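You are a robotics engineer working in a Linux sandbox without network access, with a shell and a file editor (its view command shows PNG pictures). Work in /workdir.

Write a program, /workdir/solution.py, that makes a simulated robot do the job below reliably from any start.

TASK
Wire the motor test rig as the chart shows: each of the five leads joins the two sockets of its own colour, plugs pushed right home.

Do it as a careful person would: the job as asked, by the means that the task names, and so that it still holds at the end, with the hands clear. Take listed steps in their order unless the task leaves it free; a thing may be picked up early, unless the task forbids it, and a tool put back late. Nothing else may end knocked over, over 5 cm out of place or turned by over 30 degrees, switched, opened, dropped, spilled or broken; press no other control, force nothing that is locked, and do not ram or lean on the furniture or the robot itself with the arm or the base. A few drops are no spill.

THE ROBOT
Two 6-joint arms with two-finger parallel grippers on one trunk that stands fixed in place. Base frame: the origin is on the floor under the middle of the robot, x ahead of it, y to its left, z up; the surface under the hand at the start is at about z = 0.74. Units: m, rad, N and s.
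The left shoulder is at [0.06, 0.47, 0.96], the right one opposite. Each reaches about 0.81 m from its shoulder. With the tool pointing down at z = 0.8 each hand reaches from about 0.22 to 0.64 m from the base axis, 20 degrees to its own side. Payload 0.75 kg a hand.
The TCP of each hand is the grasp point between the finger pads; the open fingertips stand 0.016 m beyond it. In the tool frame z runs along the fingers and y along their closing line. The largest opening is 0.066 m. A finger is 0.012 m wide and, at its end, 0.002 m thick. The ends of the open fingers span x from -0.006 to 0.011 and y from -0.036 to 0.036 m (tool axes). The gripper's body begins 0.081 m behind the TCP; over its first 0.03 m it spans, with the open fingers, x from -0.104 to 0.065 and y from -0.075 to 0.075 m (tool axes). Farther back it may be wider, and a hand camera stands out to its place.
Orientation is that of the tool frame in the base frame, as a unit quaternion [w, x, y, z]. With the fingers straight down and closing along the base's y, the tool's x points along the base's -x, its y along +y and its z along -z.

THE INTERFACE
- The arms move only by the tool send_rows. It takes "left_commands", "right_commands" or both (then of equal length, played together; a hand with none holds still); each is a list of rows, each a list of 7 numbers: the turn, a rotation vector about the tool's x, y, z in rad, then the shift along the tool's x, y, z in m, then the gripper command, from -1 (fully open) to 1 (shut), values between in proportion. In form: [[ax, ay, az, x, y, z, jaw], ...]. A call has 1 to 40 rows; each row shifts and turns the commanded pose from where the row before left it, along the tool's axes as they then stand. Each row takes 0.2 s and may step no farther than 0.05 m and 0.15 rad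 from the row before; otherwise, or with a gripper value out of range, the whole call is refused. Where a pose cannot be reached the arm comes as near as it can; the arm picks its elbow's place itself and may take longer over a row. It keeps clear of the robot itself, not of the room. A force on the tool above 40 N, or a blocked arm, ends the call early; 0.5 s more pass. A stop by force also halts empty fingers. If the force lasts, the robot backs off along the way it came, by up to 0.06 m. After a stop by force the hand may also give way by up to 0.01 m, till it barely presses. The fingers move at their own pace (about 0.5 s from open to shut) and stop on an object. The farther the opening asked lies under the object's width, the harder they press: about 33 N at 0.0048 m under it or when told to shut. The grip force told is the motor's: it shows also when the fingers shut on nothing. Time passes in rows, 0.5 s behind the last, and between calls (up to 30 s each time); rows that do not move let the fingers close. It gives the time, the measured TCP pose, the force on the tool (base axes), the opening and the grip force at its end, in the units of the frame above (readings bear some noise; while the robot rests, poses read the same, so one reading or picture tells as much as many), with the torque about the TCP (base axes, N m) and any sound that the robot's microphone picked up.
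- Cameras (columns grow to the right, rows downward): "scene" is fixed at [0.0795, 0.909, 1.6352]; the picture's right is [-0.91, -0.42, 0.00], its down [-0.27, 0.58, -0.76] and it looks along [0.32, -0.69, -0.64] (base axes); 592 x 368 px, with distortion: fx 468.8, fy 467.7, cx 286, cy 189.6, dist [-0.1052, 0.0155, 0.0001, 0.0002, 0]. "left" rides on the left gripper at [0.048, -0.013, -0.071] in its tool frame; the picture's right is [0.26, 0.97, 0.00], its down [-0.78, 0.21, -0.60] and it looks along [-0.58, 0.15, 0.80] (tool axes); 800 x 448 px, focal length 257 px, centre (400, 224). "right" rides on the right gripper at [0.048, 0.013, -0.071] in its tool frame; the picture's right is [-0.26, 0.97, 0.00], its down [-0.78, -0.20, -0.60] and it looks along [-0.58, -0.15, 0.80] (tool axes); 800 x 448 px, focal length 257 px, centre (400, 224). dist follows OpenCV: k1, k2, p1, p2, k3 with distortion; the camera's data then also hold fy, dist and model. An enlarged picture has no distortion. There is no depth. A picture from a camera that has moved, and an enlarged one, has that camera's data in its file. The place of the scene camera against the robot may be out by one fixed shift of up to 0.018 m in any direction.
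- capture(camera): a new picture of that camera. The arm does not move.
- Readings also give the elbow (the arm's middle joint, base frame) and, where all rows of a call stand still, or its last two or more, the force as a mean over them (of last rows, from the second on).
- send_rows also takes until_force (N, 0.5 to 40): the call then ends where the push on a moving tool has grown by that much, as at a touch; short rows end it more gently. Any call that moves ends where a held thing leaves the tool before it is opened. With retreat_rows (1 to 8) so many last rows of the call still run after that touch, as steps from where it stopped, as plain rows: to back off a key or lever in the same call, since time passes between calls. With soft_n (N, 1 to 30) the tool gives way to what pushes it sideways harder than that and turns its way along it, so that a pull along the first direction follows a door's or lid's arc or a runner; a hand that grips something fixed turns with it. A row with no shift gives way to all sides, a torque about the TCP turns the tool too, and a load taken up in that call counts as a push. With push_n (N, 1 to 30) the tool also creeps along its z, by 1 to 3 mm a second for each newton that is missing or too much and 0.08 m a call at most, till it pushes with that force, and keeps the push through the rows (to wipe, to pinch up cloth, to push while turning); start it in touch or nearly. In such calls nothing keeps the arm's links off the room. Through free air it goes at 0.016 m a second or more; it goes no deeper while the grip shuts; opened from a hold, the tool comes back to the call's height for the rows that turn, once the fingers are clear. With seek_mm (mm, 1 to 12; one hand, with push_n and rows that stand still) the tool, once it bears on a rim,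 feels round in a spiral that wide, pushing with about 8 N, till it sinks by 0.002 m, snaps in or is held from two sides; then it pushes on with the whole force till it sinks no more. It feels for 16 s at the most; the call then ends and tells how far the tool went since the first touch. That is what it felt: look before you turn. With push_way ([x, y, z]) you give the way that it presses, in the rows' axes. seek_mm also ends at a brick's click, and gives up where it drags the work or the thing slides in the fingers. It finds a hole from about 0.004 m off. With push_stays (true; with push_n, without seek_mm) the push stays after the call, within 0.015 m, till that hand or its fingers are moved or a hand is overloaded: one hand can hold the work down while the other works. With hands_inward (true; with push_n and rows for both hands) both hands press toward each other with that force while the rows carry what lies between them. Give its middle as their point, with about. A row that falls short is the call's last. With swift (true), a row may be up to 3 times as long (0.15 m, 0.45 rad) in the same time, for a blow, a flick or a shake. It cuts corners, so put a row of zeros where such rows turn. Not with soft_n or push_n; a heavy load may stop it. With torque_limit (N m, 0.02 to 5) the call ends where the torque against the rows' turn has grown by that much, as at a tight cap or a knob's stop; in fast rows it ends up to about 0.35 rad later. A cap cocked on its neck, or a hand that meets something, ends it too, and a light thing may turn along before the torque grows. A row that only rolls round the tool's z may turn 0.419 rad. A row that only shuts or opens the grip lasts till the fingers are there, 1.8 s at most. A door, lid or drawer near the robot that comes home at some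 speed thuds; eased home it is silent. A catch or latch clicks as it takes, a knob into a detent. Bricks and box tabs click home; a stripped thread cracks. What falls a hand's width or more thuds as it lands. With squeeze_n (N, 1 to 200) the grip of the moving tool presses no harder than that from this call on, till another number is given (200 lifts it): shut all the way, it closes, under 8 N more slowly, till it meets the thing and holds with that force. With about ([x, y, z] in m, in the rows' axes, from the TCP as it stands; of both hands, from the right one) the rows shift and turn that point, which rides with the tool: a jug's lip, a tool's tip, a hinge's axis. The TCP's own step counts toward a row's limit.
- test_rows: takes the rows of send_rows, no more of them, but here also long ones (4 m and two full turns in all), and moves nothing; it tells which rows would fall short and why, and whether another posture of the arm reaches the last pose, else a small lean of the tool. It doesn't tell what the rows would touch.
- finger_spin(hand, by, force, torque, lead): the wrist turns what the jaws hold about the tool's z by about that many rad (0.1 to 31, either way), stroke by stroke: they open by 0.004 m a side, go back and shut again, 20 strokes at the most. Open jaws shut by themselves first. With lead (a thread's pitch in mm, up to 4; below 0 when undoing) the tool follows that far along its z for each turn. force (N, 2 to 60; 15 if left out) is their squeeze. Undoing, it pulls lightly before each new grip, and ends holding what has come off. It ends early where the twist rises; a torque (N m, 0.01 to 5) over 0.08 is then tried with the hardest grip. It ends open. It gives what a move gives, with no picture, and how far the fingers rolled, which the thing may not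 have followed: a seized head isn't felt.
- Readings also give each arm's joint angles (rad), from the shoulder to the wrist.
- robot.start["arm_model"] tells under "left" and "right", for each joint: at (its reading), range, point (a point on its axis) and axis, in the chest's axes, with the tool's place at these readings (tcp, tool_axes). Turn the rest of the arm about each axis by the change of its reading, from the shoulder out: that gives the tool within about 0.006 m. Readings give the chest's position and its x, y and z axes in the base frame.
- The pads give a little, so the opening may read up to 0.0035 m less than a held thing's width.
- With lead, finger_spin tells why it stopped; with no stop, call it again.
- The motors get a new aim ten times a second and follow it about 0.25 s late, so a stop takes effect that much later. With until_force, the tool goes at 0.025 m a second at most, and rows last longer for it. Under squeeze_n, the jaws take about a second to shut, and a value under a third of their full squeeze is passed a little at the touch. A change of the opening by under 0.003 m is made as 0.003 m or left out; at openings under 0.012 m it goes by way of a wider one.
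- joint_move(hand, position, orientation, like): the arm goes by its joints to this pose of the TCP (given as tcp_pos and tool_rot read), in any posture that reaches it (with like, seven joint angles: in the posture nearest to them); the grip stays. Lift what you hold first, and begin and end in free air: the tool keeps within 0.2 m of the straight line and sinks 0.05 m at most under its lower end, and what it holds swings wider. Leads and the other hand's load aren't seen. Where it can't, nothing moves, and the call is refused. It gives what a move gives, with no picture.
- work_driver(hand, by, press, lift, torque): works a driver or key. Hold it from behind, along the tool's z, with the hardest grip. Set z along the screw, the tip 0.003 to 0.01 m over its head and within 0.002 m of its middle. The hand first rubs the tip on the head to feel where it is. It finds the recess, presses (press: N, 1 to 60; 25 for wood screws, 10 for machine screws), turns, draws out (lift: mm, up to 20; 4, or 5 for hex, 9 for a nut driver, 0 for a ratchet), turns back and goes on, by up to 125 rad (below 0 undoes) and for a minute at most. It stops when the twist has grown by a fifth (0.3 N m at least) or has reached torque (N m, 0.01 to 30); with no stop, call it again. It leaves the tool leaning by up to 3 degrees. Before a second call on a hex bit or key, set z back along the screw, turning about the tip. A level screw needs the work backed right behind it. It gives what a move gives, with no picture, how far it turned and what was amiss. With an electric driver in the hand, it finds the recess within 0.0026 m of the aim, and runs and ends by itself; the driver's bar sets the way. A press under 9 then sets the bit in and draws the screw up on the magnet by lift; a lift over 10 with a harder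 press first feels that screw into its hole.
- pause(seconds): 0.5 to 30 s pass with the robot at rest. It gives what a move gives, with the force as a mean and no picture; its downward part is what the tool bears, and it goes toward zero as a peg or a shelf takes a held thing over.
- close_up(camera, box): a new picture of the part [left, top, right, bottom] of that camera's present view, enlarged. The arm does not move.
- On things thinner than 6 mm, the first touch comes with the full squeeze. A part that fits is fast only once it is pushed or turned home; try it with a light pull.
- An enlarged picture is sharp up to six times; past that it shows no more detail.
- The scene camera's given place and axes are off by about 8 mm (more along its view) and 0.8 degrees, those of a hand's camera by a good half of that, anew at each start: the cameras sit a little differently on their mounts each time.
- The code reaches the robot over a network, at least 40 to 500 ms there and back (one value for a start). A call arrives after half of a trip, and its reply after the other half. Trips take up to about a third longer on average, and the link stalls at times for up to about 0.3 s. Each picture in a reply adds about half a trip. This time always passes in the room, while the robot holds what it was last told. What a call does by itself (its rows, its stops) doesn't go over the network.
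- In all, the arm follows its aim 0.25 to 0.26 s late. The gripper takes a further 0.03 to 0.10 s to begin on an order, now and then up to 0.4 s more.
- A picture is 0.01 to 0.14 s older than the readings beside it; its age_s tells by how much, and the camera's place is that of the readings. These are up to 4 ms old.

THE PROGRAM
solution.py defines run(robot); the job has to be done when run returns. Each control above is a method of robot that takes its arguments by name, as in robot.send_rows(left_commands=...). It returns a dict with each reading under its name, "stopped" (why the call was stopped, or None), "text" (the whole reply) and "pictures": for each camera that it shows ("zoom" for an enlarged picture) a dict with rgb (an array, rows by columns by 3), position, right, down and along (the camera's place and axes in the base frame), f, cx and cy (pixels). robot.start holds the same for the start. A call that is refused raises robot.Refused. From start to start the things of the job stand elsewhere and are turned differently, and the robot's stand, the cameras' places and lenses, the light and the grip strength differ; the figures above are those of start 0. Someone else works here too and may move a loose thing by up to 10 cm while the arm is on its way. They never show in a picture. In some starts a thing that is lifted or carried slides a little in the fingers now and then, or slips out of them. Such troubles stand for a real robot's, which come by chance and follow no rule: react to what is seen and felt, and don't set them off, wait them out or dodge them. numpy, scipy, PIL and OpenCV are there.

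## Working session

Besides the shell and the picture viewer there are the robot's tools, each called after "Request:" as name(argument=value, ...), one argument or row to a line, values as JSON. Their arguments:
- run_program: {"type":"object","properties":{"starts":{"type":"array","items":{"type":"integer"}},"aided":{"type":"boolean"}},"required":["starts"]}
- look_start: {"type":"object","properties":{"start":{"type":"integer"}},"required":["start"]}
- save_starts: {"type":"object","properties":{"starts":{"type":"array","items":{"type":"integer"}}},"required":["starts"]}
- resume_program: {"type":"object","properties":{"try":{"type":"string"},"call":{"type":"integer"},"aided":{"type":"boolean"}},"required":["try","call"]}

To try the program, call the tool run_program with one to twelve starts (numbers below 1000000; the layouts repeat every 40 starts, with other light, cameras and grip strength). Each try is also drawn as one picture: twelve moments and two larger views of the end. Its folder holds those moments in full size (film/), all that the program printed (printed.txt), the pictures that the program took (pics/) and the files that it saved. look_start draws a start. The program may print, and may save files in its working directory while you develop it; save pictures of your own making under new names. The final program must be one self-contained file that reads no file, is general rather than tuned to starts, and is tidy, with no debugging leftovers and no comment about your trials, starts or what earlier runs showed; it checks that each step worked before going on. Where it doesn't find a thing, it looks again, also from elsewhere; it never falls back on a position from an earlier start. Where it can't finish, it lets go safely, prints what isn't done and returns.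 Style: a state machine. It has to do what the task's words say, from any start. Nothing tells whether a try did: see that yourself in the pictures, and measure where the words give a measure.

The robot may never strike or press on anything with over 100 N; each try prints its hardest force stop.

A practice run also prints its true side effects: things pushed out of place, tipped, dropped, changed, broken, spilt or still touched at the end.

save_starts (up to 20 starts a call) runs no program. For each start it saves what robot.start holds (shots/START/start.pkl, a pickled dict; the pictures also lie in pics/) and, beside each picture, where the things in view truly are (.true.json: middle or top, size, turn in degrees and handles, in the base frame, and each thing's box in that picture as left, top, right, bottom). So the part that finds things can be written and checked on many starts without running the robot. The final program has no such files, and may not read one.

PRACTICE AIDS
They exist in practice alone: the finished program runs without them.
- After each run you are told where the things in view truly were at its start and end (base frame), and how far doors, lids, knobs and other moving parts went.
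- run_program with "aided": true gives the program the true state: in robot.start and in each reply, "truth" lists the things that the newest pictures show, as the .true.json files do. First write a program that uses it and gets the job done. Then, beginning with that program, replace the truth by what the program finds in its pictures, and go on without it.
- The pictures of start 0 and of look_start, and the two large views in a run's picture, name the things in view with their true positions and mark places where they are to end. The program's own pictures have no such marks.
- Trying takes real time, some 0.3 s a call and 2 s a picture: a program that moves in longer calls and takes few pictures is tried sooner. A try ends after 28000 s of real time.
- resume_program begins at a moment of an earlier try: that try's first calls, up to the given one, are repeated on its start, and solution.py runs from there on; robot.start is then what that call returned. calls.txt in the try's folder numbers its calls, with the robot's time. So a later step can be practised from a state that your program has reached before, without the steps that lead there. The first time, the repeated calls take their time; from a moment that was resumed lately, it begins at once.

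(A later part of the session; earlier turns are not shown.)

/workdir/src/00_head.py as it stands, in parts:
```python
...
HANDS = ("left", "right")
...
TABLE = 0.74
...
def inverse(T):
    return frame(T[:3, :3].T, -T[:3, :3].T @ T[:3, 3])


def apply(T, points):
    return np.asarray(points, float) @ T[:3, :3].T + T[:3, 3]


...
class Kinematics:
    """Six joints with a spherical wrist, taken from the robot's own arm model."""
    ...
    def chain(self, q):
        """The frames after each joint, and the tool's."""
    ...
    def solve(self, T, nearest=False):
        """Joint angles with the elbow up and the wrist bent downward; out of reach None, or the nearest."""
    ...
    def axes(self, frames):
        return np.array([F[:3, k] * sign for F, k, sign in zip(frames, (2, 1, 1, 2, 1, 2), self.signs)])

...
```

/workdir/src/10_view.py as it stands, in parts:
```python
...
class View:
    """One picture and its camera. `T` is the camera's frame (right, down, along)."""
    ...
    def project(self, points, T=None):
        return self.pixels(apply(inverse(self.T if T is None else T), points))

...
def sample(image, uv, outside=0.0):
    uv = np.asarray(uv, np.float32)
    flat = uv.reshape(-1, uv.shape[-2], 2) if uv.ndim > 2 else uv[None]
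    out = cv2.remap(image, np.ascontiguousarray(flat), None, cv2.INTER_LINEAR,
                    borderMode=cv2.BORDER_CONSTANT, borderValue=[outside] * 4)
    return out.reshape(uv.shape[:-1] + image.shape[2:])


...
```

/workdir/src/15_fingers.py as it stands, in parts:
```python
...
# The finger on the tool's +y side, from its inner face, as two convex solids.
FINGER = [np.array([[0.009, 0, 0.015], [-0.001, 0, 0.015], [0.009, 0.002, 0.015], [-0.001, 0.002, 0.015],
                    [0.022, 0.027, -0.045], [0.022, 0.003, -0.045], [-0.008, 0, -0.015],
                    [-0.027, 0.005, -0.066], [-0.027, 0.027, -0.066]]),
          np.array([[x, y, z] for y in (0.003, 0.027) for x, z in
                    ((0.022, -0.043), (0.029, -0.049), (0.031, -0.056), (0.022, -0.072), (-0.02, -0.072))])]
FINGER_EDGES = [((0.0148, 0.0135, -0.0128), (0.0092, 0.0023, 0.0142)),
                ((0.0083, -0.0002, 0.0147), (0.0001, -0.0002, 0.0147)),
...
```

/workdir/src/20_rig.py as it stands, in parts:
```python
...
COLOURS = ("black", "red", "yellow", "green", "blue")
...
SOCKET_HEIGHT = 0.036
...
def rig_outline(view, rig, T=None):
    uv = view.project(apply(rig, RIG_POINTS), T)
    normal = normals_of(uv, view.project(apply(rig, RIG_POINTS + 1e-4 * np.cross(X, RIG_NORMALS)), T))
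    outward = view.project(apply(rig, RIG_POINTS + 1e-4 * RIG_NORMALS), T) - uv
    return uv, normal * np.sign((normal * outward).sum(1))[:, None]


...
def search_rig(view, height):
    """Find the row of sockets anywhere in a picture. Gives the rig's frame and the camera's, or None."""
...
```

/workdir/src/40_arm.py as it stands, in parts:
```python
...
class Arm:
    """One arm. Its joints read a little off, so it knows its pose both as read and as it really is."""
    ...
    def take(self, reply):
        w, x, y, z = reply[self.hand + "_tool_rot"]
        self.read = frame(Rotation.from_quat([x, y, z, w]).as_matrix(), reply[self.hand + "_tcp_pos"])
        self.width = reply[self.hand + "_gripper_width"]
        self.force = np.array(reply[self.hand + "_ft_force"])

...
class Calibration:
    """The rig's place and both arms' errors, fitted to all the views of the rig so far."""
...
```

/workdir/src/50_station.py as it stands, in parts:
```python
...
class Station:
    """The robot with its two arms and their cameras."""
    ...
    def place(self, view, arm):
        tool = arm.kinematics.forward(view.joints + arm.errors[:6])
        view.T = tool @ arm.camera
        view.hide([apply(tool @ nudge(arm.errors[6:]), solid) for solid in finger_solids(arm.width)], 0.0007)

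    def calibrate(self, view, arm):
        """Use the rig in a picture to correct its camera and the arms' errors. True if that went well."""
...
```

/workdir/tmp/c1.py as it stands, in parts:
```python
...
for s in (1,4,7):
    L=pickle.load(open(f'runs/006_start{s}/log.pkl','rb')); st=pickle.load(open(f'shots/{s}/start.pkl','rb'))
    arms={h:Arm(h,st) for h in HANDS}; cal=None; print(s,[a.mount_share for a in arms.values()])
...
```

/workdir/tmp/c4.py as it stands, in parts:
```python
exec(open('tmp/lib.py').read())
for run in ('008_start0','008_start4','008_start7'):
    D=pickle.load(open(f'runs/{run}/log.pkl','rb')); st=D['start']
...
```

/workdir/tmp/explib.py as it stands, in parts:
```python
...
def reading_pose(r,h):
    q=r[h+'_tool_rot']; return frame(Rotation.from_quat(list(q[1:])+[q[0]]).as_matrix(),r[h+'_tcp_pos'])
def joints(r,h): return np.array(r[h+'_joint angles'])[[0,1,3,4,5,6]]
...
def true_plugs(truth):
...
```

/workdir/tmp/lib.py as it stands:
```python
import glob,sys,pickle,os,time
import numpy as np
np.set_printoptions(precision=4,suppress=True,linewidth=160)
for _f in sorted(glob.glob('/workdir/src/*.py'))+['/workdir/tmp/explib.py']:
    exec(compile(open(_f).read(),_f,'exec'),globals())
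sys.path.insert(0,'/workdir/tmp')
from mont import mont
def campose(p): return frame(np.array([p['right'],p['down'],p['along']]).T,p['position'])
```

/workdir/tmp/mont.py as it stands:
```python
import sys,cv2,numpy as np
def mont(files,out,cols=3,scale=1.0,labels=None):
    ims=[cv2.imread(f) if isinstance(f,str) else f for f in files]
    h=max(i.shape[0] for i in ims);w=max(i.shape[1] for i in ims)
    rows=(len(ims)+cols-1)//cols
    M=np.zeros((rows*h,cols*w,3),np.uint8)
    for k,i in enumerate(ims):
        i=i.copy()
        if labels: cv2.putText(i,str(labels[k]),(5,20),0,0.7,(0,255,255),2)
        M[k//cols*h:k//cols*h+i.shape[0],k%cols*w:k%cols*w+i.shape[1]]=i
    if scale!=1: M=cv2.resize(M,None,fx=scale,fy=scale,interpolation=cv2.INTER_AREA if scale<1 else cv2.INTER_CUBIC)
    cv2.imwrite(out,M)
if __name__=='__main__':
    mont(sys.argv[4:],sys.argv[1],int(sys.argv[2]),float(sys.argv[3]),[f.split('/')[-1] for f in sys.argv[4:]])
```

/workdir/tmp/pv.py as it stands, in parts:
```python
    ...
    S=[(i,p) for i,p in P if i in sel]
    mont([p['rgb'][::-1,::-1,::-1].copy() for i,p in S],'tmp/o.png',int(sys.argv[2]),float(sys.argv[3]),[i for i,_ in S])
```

```bash
cd /workdir && cat > tmp/c6.py <<'E'
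exec(open('tmp/lib.py').read())
for run in ('009_start0','009_start7'):
    D=pickle.load(open(f'runs/{run}/log.pkl','rb')); st=D['start']; h='left'
    kin=Kinematics(st['arm_model'][h],np.array(st['chest position']))
    L=[];W=[];TT=[]
    for i,c in enumerate(D['log']):
        if i<3: continue
        r=c['reply']; qc=kin.solve(c['cmd'][h],True); q=(kin.solve(reading_pose(r,h),True)+joints(r,h))/2
        fr=kin.chain(q); ax=kin.axes(fr); p=fr[-1][:3,3]
        F=np.array(r.get(h+'_mean force',r[h+'_ft_force'])); M=np.array(r[h+'_ft_torque'])
        tau=np.array([a@(np.cross(p-f[:3,3],F)) for a,f in zip(ax,fr)]); tm=ax@M
        if i>73 or (run=='009_start0' and i%4==0 and i<54): print(i,np.round((qc-q)*1000,1),F,M,np.round(-tau,2),np.round(-tm,2))
        if i<=73: L.append(qc-q); W.append(np.r_[F,M]); TT.append(-tau)
    L=np.array(L);TT=np.array(TT);W=np.array(W)
    A=np.c_[L,np.ones(len(L))]
    for name,Yv in(('tau',TT),('F',W)):
        B=np.linalg.lstsq(A,Yv,rcond=None)[0]; print(name); print(np.round(B.T,1), np.std(A@B-Yv,0))
E
python3 tmp/c6.py
```

```text
4 [ 3.1 -8.3 -5.8 -5.9  1.2  3.4] [0.07 0.15 2.92] [0.11 0.11 0.01] [ 0.08  1.51  0.93  0.19  0.09 -0.  ] [ 0.01 -0.16 -0.16 -0.01 -0.14  0.04]
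8 [ 4.5 -9.5 -3.3 -1.1 -3.7  1.1] [-0.66  1.3   2.02] [-0.06 -0.09 -0.05] [ 0.27  0.94  0.21  0.13 -0.22  0.  ] [-0.05  0.1   0.1   0.05  0.11  0.02]
12 [ 6.7 -6.2 -3.9 -0.4  4.1  1.2] [ 1.37 -0.35  3.11] [ 0.07  0.   -0.14] [ 0.34  1.68  1.35  0.32  0.28 -0.  ] [-0.14 -0.05 -0.05  0.1  -0.01  0.16]
16 [ 4.3 -9.1 -1.6  3.8  0.7  1.8] [ 1.29 -0.29  2.96] [ 0.06 -0.06 -0.13] [ 0.34  1.59  1.25  0.31  0.25 -0.  ] [-0.13 -0.01 -0.01  0.13  0.02  0.14]
20 [ -2.2 -14.8  -8.4  -2.9  -3.8  -0.4] [-1.53  1.21  0.05] [0.03 0.05 0.05] [-0.08 -0.14 -0.6  -0.11 -0.35  0.  ] [ 0.05 -0.06 -0.06 -0.04 -0.06 -0.03]
24 [ -5.9 -22.8 -11.   -1.3   0.7  -5.2] [ 2.23 -3.95 -1.73] [0.03 0.08 0.15] [-0.71 -0.5   0.88 -0.1   0.84  0.  ] [ 0.15 -0.07 -0.07 -0.1  -0.11 -0.12]
28 [ -5.  -29.9  -8.   -5.5  -9.9  -0.6] [-0.25 -1.12 -3.41] [0.08 0.1  0.12] [-0.51 -1.69 -0.86 -0.31  0.07 -0.  ] [ 0.12 -0.13 -0.13 -0.07 -0.15 -0.08]
32 [ -5.4 -28.2 -10.   -1.3   1.2  -0.3] [ 4.9  -6.72 -2.75] [0.07 0.05 0.12] [-0.91 -0.83  1.66 -0.04  1.51  0.  ] [ 0.12 -0.09 -0.09 -0.04 -0.12 -0.08]
36 [ -2.1 -32.3 -10.8  -7.9  -4.3   2.5] [-0.82  0.41 -4.48] [-0.11 -0.09  0.03] [-0.12 -2.4  -1.73 -0.33 -0.32  0.  ] [ 0.03  0.14  0.14 -0.02  0.12 -0.07]
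40 [ -2.8 -35.  -10.2  -8.3  -4.1   1.4] [ 1.33 -2.13 -4.65] [-0.04 -0.05  0.06] [-0.39 -2.3  -0.81 -0.27  0.29  0.  ] [ 0.06  0.06  0.06 -0.01  0.03 -0.07]
44 [  2.7 -24.3  -4.9  -2.4  -4.6   6.4] [ 0.89 -0.95 -1.42] [ 0.06 -0.07 -0.05] [-0.07 -0.67 -0.09 -0.05  0.18  0.  ] [-0.05  0.    0.    0.1   0.01  0.07]
48 [  2.  -16.2  -5.6   2.7   1.6  -2.7] [ 3.   -2.38  1.1 ] [-0.09  0.02 -0.08] [0.1  0.8  1.5  0.26 0.72 0.  ] [-0.08  0.05  0.05 -0.04  0.09  0.03]
52 [ 4.4 -8.8 -5.5  0.4  2.1  0.2] [ 2.34 -1.57  2.61] [0.11 0.13 0.02] [ 0.2   1.53  1.68  0.33  0.58 -0.  ] [ 0.02 -0.17 -0.17 -0.03 -0.16  0.03]
74 [ 84.8 141.5  45.7 150.9  25.5  18.9] [12.9  0.5 30.5] [-1.1  -0.55  0.25] [ 3.76 11.77  6.11  3.28 -1.81  0.  ] [ 0.25  1.23  1.23 -0.22  1.15 -0.5 ]
75 [ 85.4 141.1  46.3 147.7  24.4  15. ] [14.05 -0.67 31.09] [-1.05 -0.5   0.23] [ 3.84 12.27  6.8   3.42 -1.58 -0.  ] [ 0.23  1.16  1.16 -0.21  1.09 -0.46]
76 [ 86.4 141.1  47.3 146.7  24.4  15. ] [13.6  -1.07 31.82] [-1.13 -0.5   0.25] [ 3.63 12.57  6.96  3.34 -1.6  -0.  ] [ 0.25  1.23  1.23 -0.26  1.17 -0.47]
77 [ 86.5 140.9  47.4 146.5  24.4  14.2] [14.09 -1.3  32.18] [-1.23 -0.54  0.25] [ 3.72 12.78  7.18  3.42 -1.56 -0.  ] [ 0.25  1.34  1.34 -0.27  1.27 -0.49]
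78 [ 86.5 140.9  47.4 146.5  24.4  14.2] [13.94 -1.39 32.15] [-1.2  -0.54  0.25] [ 3.66 12.77  7.18  3.39 -1.55 -0.  ] [ 0.25  1.31  1.31 -0.26  1.24 -0.49]
79 [ 86.8 140.8  47.7 145.9  24.1  15.9] [13.71 -1.94 31.91] [-1.19 -0.52  0.24] [ 3.48 12.75  7.29  3.31 -1.46 -0.  ] [ 0.24  1.29  1.29 -0.26  1.23 -0.47]
80 [ 87.  139.6  49.1 143.4  22.7  14.3] [14.44 -2.76 32.62] [-1.24 -0.48  0.32] [ 3.52 13.21  7.8   3.4  -1.33  0.  ] [ 0.32  1.32  1.32 -0.36  1.25 -0.53]
tau
[[ 71.1  26.2 -37.7  14.1 -51.9   9.3   0. ]
 [-26.6  84.1 144.4  12.6 103.1 -13.6   2.8]
 [-89.2 -42.3 271.1  33.8 256.6 -14.3   2.2]
 [  7.5   3.2  30.5   9.1  23.8   0.2   0.4]
 [-58.2 -61.  136.4  16.9 142.3  -5.7   0.5]
 [ -0.    0.    0.   -0.    0.    0.    0. ]] [0.156  0.2767 0.624  0.066  0.3546 0.    ]
F
[[ -88.1 -238.6  455.6  103.3  472.6  -15.8    1.1]
 [ 271.3  276.2 -505.4  -51.7 -556.7   17.8   -1. ]
 [  26.3  206.1  159.8   21.5   90.1  -51.2    4.9]
 [  -3.3    0.4    4.2    2.     9.6    1.8    0.1]
 [ -11.8    1.2    5.2   -4.7   11.    -2.9    0.1]
 [  -8.4   -1.    -1.1   -8.3    3.1   -9.7   -0. ]] [1.1499 1.3887 0.3899 0.0612 0.0673 0.0464]
74 [ 88.6 139.3  45.  153.4  35.5  21.6] [16.6 -3.7 33.4] [-1.22 -0.56  0.28] [ 3.92 13.89  8.7   3.77 -1.05 -0.  ] [ 0.28  1.34  1.34 -0.27  1.26 -0.54]
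75 [ 90.3 139.6  44.6 150.   36.2  21. ] [15.53 -2.86 31.57] [-1.18 -0.56  0.26] [ 3.79 13.01  7.98  3.56 -1.1  -0.  ] [ 0.26  1.3   1.3  -0.25  1.23 -0.51]
76 [ 90.3 139.6  44.6 150.   36.2  21. ] [15.76 -3.03 31.8 ] [-1.15 -0.54  0.29] [ 3.82 13.14  8.11  3.59 -1.08 -0.  ] [ 0.29  1.27  1.27 -0.27  1.19 -0.53]
77 [ 90.8 139.5  45.  149.1  35.8  22. ] [16.38 -3.15 31.85] [-1.15 -0.52  0.32] [ 3.97 13.24  8.28  3.69 -1.02 -0.  ] [ 0.32  1.26  1.26 -0.31  1.18 -0.55]
78 [ 91.8 139.4  45.1 148.4  35.7  21.2] [15.96 -3.31 31.93] [-1.15 -0.55  0.27] [ 3.81 13.26  8.27  3.61 -1.02  0.  ] [ 0.27  1.27  1.27 -0.25  1.2  -0.51]
79 [ 91.8 139.4  45.1 148.4  35.7  21.2] [15.79 -3.93 31.78] [-1.2  -0.5   0.28] [ 3.63 13.29  8.43  3.54 -0.92  0.  ] [ 0.28  1.29  1.29 -0.31  1.23 -0.5 ]
80 [ 92.4 138.1  46.6 146.4  34.3  21.4] [16.19 -4.36 32.23] [-1.14 -0.51  0.32] [ 3.66 13.56  8.71  3.59 -0.86 -0.  ] [ 0.32  1.24  1.24 -0.31  1.17 -0.54]
tau
[[ 30.9  31.8 -31.1  34.6 -43.6  30.2   0.2]
 [-18.8  76.1 131.5  14.8  85.6  -1.3   2.5]
 [ -4.6 -64.7 231.5   7.8 213.3 -42.3   1.3]
 [  9.6   1.   26.1  11.1  18.4   2.8   0.3]
 [ -0.7 -73.5 114.   -3.9 119.9 -31.9   0. ]
 [ -0.    0.   -0.   -0.    0.   -0.    0. ]] [0.159  0.2637 0.6874 0.0797 0.4012 0.    ]
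F
[[  91.7 -283.5  373.9   51.   377.2  -71.    -0.7]
 [  26.   321.4 -417.5   51.9 -473.4  148.9    0.8]
 [ -18.6  203.6  159.1   31.3   79.7   21.6    4.8]
 [  -0.3   -0.1    2.5    3.8    2.3    1.9    0. ]
 [ -16.6    2.2    4.4    0.2    7.7    2.4    0.1]
 [  -8.7    0.5    2.   -10.9    3.2   -8.6    0. ]] [1.4203 1.5618 0.3956 0.0458 0.0589 0.041 ]
```

```bash
cd /workdir && cat > tmp/c7.py <<'E'
exec(open('tmp/lib.py').read())
for run in ('009_start0','009_start7'):
    D=pickle.load(open(f'runs/{run}/log.pkl','rb')); st=D['start']; h='left'
    kin=Kinematics(st['arm_model'][h],np.array(st['chest position'])); S=[]
    for i,c in enumerate(D['log']):
        if i<3: continue
        r=c['reply']; qc=kin.solve(c['cmd'][h],True); q=(kin.solve(reading_pose(r,h),True)+joints(r,h))/2
        fr=kin.chain(q); ax=kin.axes(fr); p=fr[-1][:3,3]; Jv=np.cross(ax,[p-f[:3,3] for f in fr[:6]])
        S.append((qc-q,Jv,ax,np.array(r.get(h+'_mean force',r[h+'_ft_force'])),np.array(r[h+'_ft_torque'])))
    for name in('all6','first3','full'):
      for sel in (S[:71],S):
        def res(x):
            out=[]
            for lag,Jv,ax,F,M in sel:
                tau=-x[:6]*(lag-x[6:]*1e-3)
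                if name=='all6': f=np.linalg.lstsq(Jv,tau,rcond=None)[0]
                elif name=='first3': f=np.linalg.solve(Jv[:3],tau[:3])
                else: f=np.linalg.solve(np.c_[Jv,ax],tau)[:3]
                out.append(f-F)
            return np.r_[np.ravel(out),(x[6:]-[0,-20,-8,-3,-3,2])/3]
        o=least_squares(res,[43,265,227,10,37,10,0,-20,-8,0,0,0]); print(run,name,len(sel),np.round(o.x,1),np.std(o.fun))
E
python3 tmp/c7.py
```

```text
009_start0 all6 71 [  106.3   175.7   273.4    -2.3   230.9 -8062.4     0.7   -18.3    -7.1    -3.     -4.8     2. ] 1.633515508322432
009_start0 all6 78 [  240.3   110.1   156.3  -198.7   130.  -3644.5     0.5   -17.     -6.4    -2.1    -6.      2. ] 2.005220573228252
009_start0 first3 71 [ 101.5  117.1  145.3 2724.9 1840.6  194.1    1.   -17.1   -8.4   -3.    -3.     2. ] 1.953208597434558
009_start0 first3 78 [  43.4   83.   133.4  971.4  566.4 -268.2    1.7  -15.7   -8.2   -3.    -3.     2. ] 1.989858619081307
009_start0 full 71 [ 104.6  118.5  120.3  -75.2 -144.6  -48.4    0.9  -17.3   -8.7   -2.7   -1.5    0.8] 1.4656612036027383
009_start0 full 78 [ 64.2  78.3 116.1   9.2 -97.2 -60.9   2.3 -16.6  -9.1  -2.6   0.1   1.7] 1.6407935938880869
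009_start7 all6 71 [  80.1  174.6  218.9   51.8  200.6 7513.7    1.6  -19.4   -9.3   -2.9   -4.3    2. ] 1.8159362276591031
009_start7 all6 78 [  186.3   116.9   142.8  -142.4   142.4 -5162.4     0.8   -17.8    -8.2    -1.8    -6.      2. ] 2.024639010238292
009_start7 first3 71 [  85.6  132.1  119.4 -559.1  619.5 1786.9    1.6  -18.1  -10.5   -3.    -3.     2. ] 2.01414589585758
009_start7 first3 78 [   43.8    86.2   147.  -2165.1   259.3  1404.5     2.8   -16.1   -10.4    -3.     -3.      2. ] 2.105631505331431
009_start7 full 71 [  81.5  136.3  101.8  -24.3 -122.3   -9.4    0.7  -16.8   -8.8   -3.    -1.1    1.9] 1.5150116388586328
009_start7 full 78 [ 63.8  74.5 110.6   7.1 -94.1 -20.1   1.9 -14.7 -10.6  -2.8   1.4   1.8] 1.804943307961294
```

```bash
cd /workdir && cat >> tmp/lib.py <<'E'
class Fake:
    def __init__(s,start): s.start=start
def replay(run,upto=27):
    """station calibrated from the first survey pictures of a log"""
    D=pickle.load(open(f'runs/{run}/log.pkl','rb')); st=Station(Fake(D['start']))
    for i in range(upto):
        if D['log'][i]['name']=='capture' and D['log'][i]['args']['camera']!='scene':
            v,a=logview(st,D,i)
            if st.calibration is None: rig,T=search_rig(v,TABLE+SOCKET_HEIGHT); st.calibration=Calibration(st.arms,rig)
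            st.calibrate(v,a)
    return st,D
def logview(st,D,i):
    c=D['log'][i]; a=st.arms[c['args']['camera']]
    r=[k['reply'] for k in D['log'][:i] if 'left_tcp_pos' in k['reply']][-1]
    for b in st.arms.values(): b.take(r)
    v=View(list(c['reply']['pictures'].values())[0]); v.joints=a.kinematics.solve(v.read@inverse(a.lens),True); st.place(v,a); return v,a
def show(v,pts=(),mask=True):
    im=(np.clip(v.rgb,0,1)**0.7*255).astype(np.uint8)[:,:,::-1].copy()
    if mask: cv2.drawContours(im,cv2.findContours((v.free<.5).astype(np.uint8),cv2.RETR_LIST,cv2.CHAIN_APPROX_NONE)[0],-1,(255,0,255),1)
    for uv,c in pts:
        for p in np.reshape(uv,(-1,2)):
            if np.all(np.abs(p)<5000): cv2.circle(im,(int(round(p[0]*16)),int(round(p[1]*16))),12,c,-1,cv2.LINE_AA,4)
    return im[::-1,::-1].copy()
E
cat > tmp/c8.py <<'E'
exec(open('tmp/lib.py').read())
ims=[]
for run,ks in (('008_start0',(55,56)),('008_start4',(53,54)),('008_start7',(55,56))):
    st,D=replay(run)
    for i in ks:
        v,a=logview(st,D,i); ims.append(show(v,[(rig_outline(v,st.rig)[0],(0,255,255))]))
mont(ims,'tmp/o.png',2,1)
M=[]
for s in range(30):
    S=pickle.load(open(f'shots/{s}/start.pkl','rb'))
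    for h in HANDS:
        a=Arm(h,S); M.append(np.r_[a.mount[:3,3]*[1,-a.side,1],a.lens[:3,3]*[1,-a.side,1]]*1000)
M=np.array(M); print(M.mean(0),M.std(0),M.min(0),M.max(0),np.sort(M[:,1]).round(1))
E
python3 tmp/c8.py
```

```text
[ 47.8521  12.8556 -70.7279  47.9778  12.7203 -70.9716] [3.9005 2.5988 3.9646 0.4651 0.2685 0.6821] [ 39.882    7.014  -78.7003  44.9142  11.6872 -71.6794] [ 57.9102  18.7784 -61.7525  48.6784  13.3587 -66.4859] [ 7.   7.7  7.7  8.   8.7  9.   9.8 10.  10.4 10.6 10.7 11.3 11.4 11.5 11.6 11.6 11.6 11.7 11.8 12.  12.  12.1 12.1 12.1 12.2 12.2 12.3 12.5 12.5 12.6 12.6
 12.7 12.9 12.9 12.9 13.1 13.2 13.3 13.3 13.5 13.7 13.9 13.9 14.3 14.3 14.3 14.4 14.5 14.9 15.7 15.8 16.  16.1 16.3 16.7 17.3 17.5 17.7 18.1 18.8]
```

View /workdir/tmp/o.png

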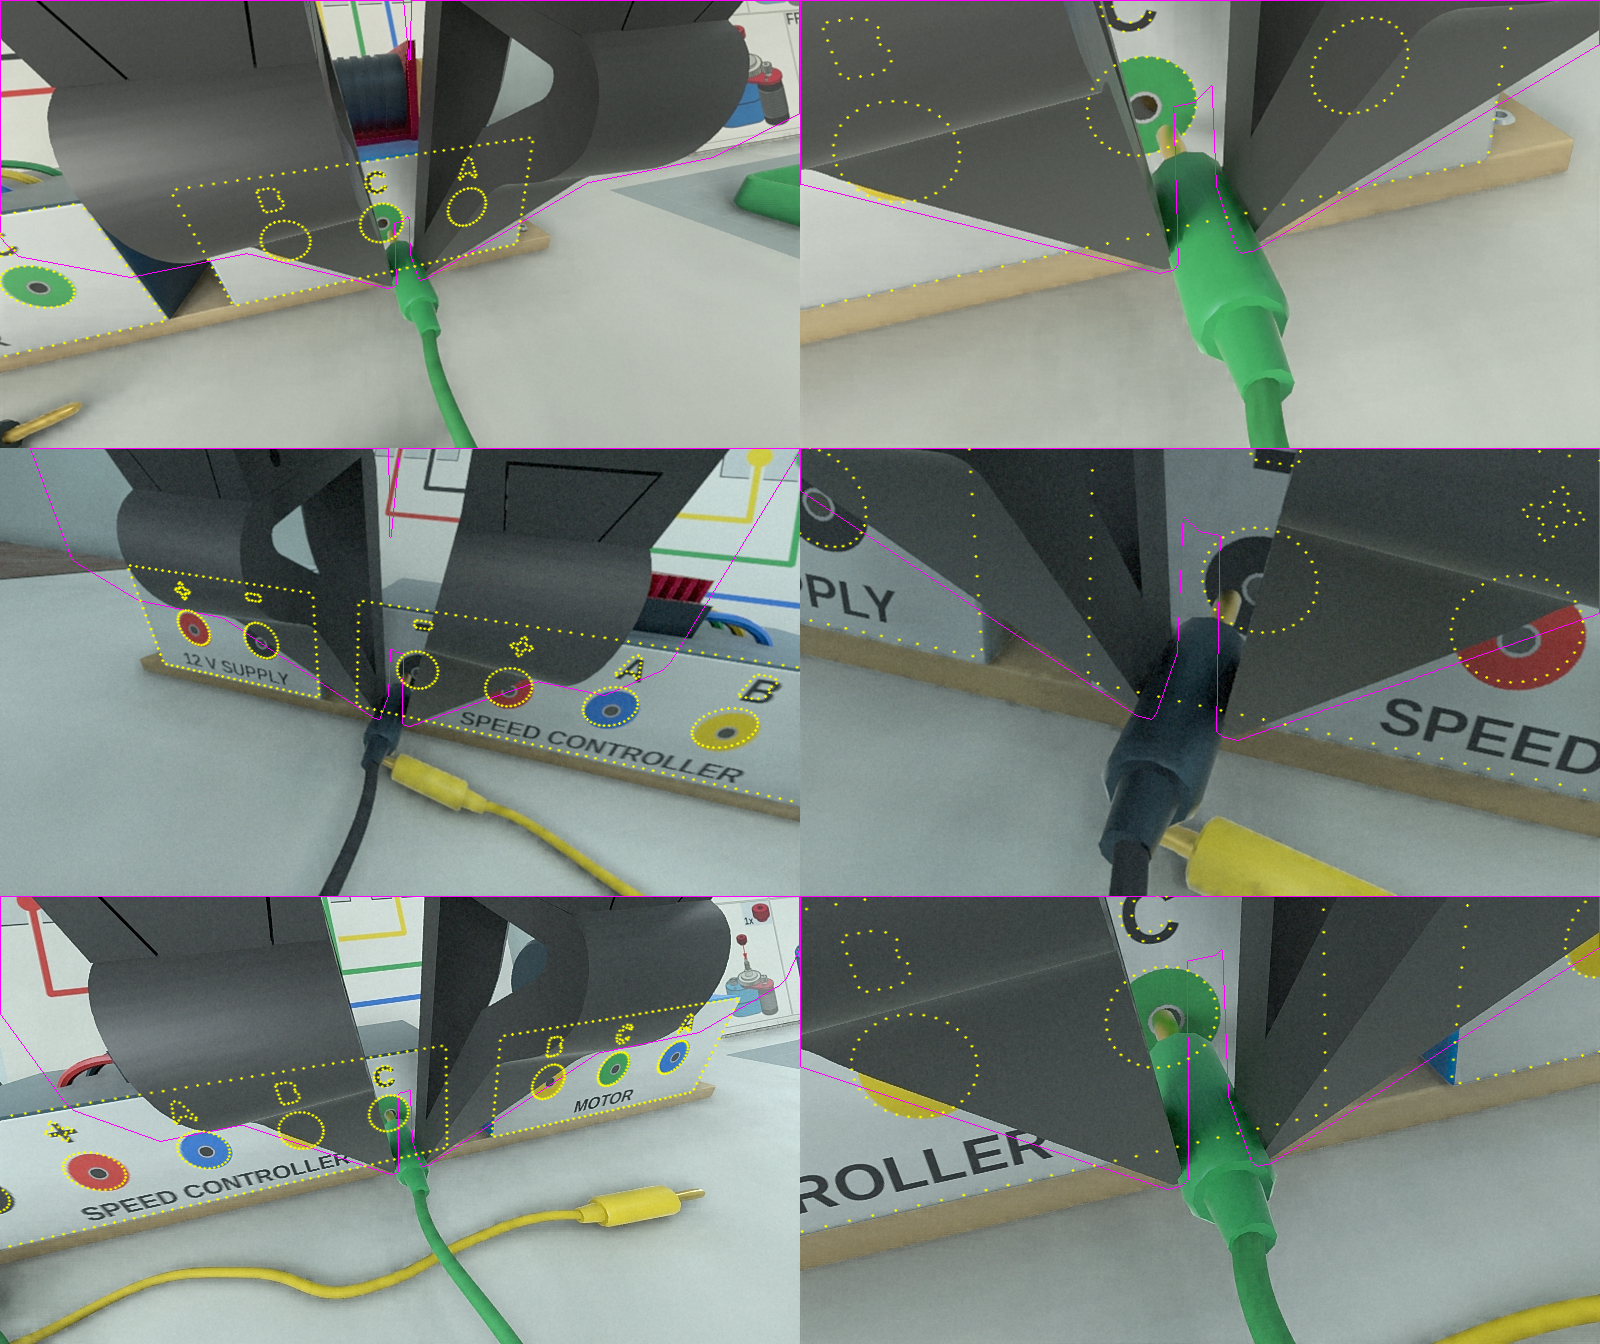

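```bash
cd /workdir && python3 - <<'E'
s=open('/workdir/src/15_fingers.py').read()
a=s.index('FINGER = ['); b=s.index('FINGER_EDGES')
s=s[:a]+'''FINGER = [np.array([[0.009, 0, 0.015], [-0.001, 0, 0.015], [0.009, 0.002, 0.015], [-0.001, 0.002, 0.015],
                    [0.022, 0.027, -0.045], [0.022, 0.0075, -0.045],
                    [-0.029, 0.0076, -0.066], [-0.029, 0.027, -0.066]]),
          np.array([[x, y, z] for y in (0.0078, 0.027) for x, z in
                    ((0.022, -0.043), (0.029, -0.049), (0.031, -0.056), (0.022, -0.072), (-0.02, -0.072))])]
'''+s[b:]
open('/workdir/src/15_fingers.py','w').write(s)
E
sed -i '/^M=\[\]/,$d' tmp/c8.py; python3 tmp/c8.py
```

```text
(no output)
```

View /workdir/tmp/o.png

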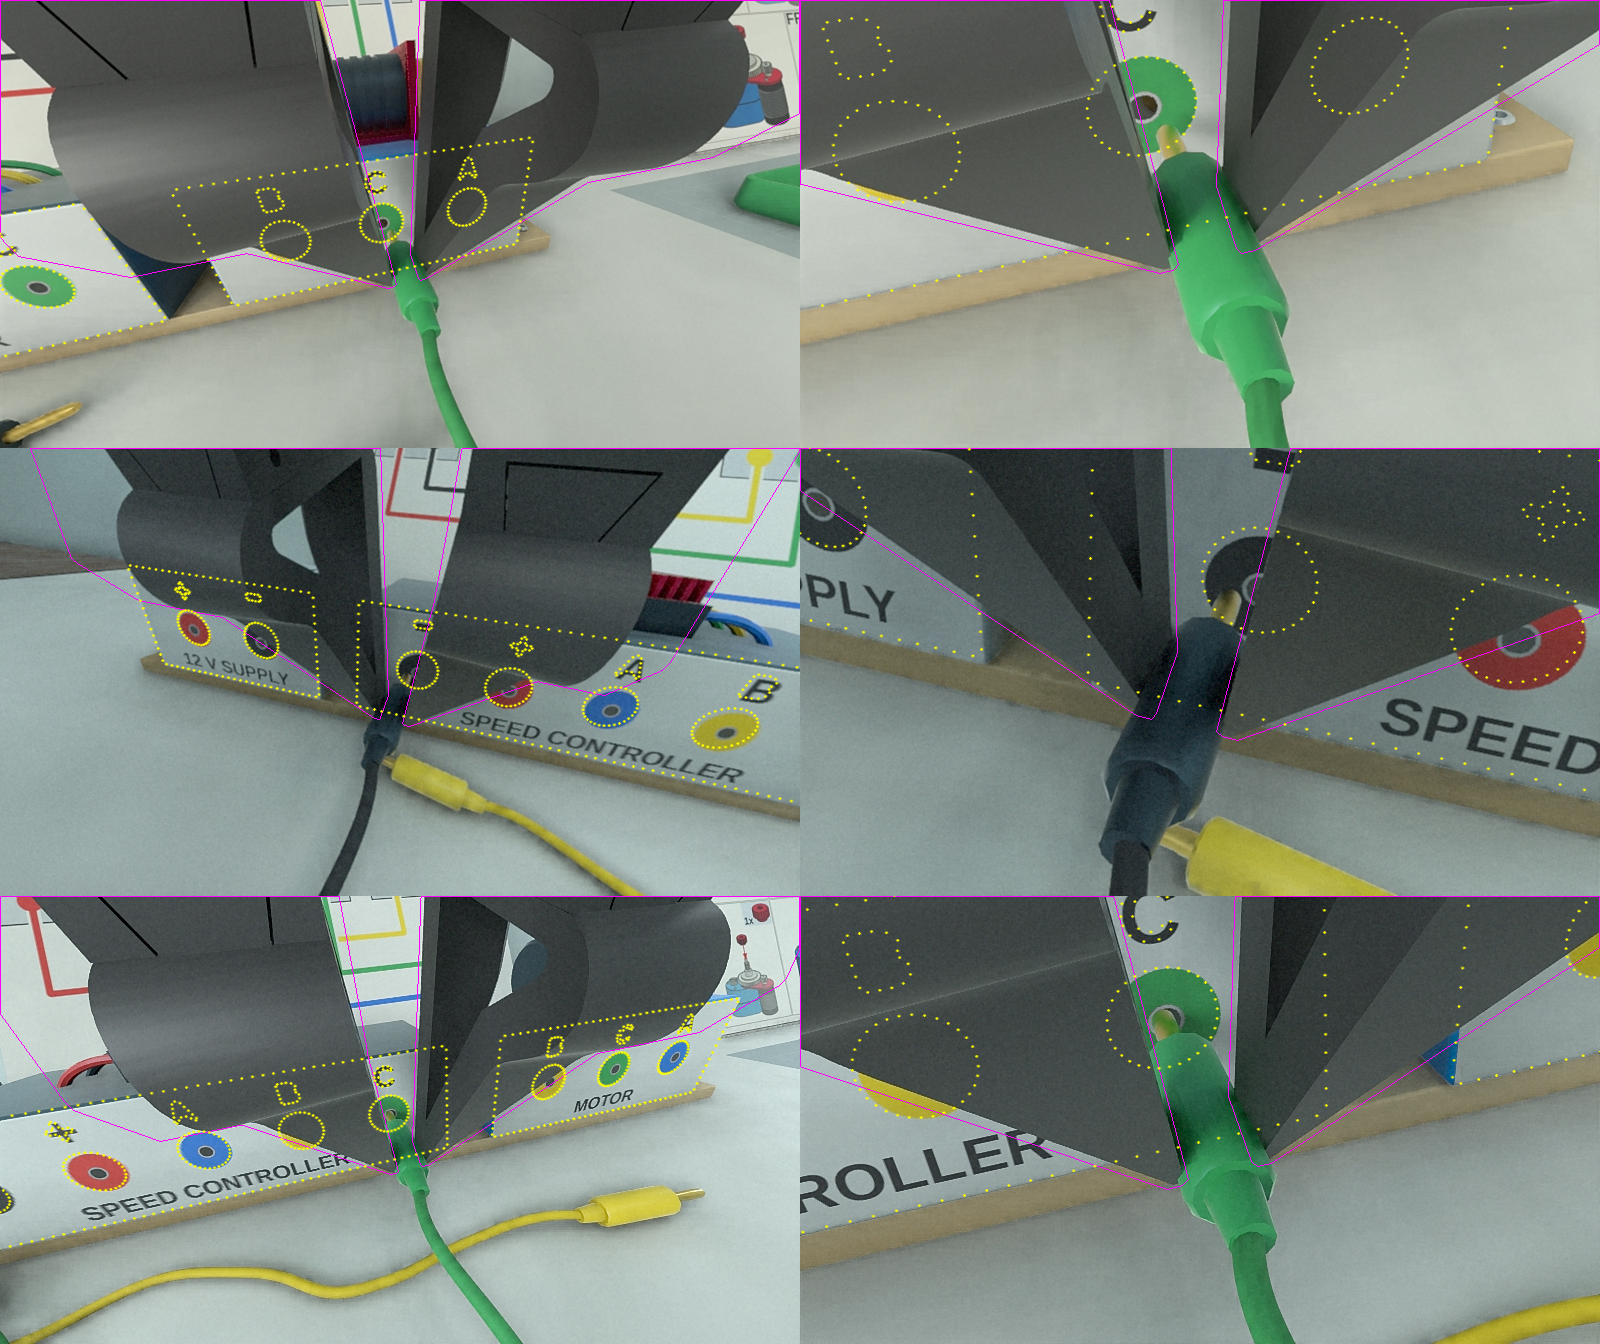

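```bash
cd /workdir && cat > tmp/c9.py <<'E'
exec(open('tmp/lib.py').read())
ims=[]
for run in ('008_start0','008_start4','008_start7'):
    st,D=replay(run); P=true_plugs(D['log'][28]['reply']['truth'])
    vals={c:[] for c in COLOURS}; gold=[]; whites=[]
    for i in range(27):
        if D['log'][i]['name']!='capture': continue
        v,a=logview(st,D,i)
        px=v.rgb[::4,::4][v.free[::4,::4]>0]; w=np.median(px[px.sum(1)>np.median(px.sum(1))],axis=0); whites.append(w)
        for c,T in P:
            uv=v.project(apply(T,[[-0.02,0,0],[-0.015,0,0],[-0.01,0,0],[0.01,0,0]]))
            if sample(v.free,uv).min()>0 and apply(inverse(v.T),T[:3,3])[2]>0.03:
                s=sample(v.rgb,uv)/w; vals[c]+=list(s[:3]); gold.append(s[3])
        if i in(5,7,18): ims.append(show(v,[(v.project(apply(T,[[-0.03,0,0],[0,0,0],[0.016,0,0]])),(255,0,255)) for c,T in P],False))
    print(run,np.round(np.median(whites,0),2))
    for c,x in list(vals.items())+[('gold',gold)]:
        if x: print('  ',c,len(x),np.round(np.percentile(x,[15,50,85],axis=0),2).tolist())
mont(ims,'tmp/o.png',3,0.75)
E
python3 tmp/c9.py
```

```text
008_start0 [0.63 0.69 0.65]
   black 42 [[0.14, 0.17, 0.19], [0.16, 0.21, 0.23], [0.26, 0.3, 0.32]]
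   red 9 [[0.74, 0.31, 0.33], [0.85, 0.42, 0.44], [0.98, 0.64, 0.67]]
   yellow 21 [[0.97, 0.82, 0.18], [1.02, 0.86, 0.23], [1.09, 0.93, 0.5]]
   green 45 [[0.23, 0.68, 0.36], [0.3, 0.75, 0.43], [0.37, 0.84, 0.49]]
   blue 9 [[0.17, 0.33, 0.68], [0.33, 0.47, 0.85], [0.43, 0.56, 0.9]]
   gold 42 [[0.55, 0.54, 0.52], [0.78, 0.78, 0.7], [0.98, 0.96, 0.93]]
008_start4 [0.6  0.68 0.66]
   black 39 [[0.14, 0.2, 0.22], [0.17, 0.24, 0.27], [0.23, 0.28, 0.31]]
   red 42 [[0.72, 0.22, 0.23], [0.86, 0.26, 0.27], [1.0, 0.33, 0.34]]
   yellow 48 [[0.98, 0.82, 0.21], [1.09, 0.91, 0.27], [1.13, 0.95, 0.33]]
   green 33 [[0.19, 0.58, 0.31], [0.26, 0.69, 0.42], [0.3, 0.75, 0.44]]
   blue 21 [[0.1, 0.36, 0.7], [0.14, 0.41, 0.85], [0.18, 0.48, 0.95]]
   gold 61 [[0.41, 0.47, 0.27], [0.75, 0.66, 0.45], [1.06, 0.97, 0.71]]
008_start7 [0.65 0.73 0.71]
   black 45 [[0.16, 0.21, 0.23], [0.33, 0.35, 0.36], [0.74, 0.74, 0.74]]
   red 30 [[0.58, 0.29, 0.3], [0.76, 0.52, 0.51], [0.95, 0.84, 0.83]]
   yellow 54 [[0.79, 0.67, 0.23], [0.95, 0.82, 0.31], [1.09, 0.92, 0.6]]
   green 42 [[0.23, 0.5, 0.34], [0.26, 0.65, 0.38], [0.36, 0.73, 0.42]]
   blue 27 [[0.69, 0.71, 0.74], [0.8, 0.82, 0.82], [0.96, 0.95, 0.98]]
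   gold 66 [[0.55, 0.59, 0.4], [0.83, 0.81, 0.67], [1.02, 0.96, 0.94]]
```

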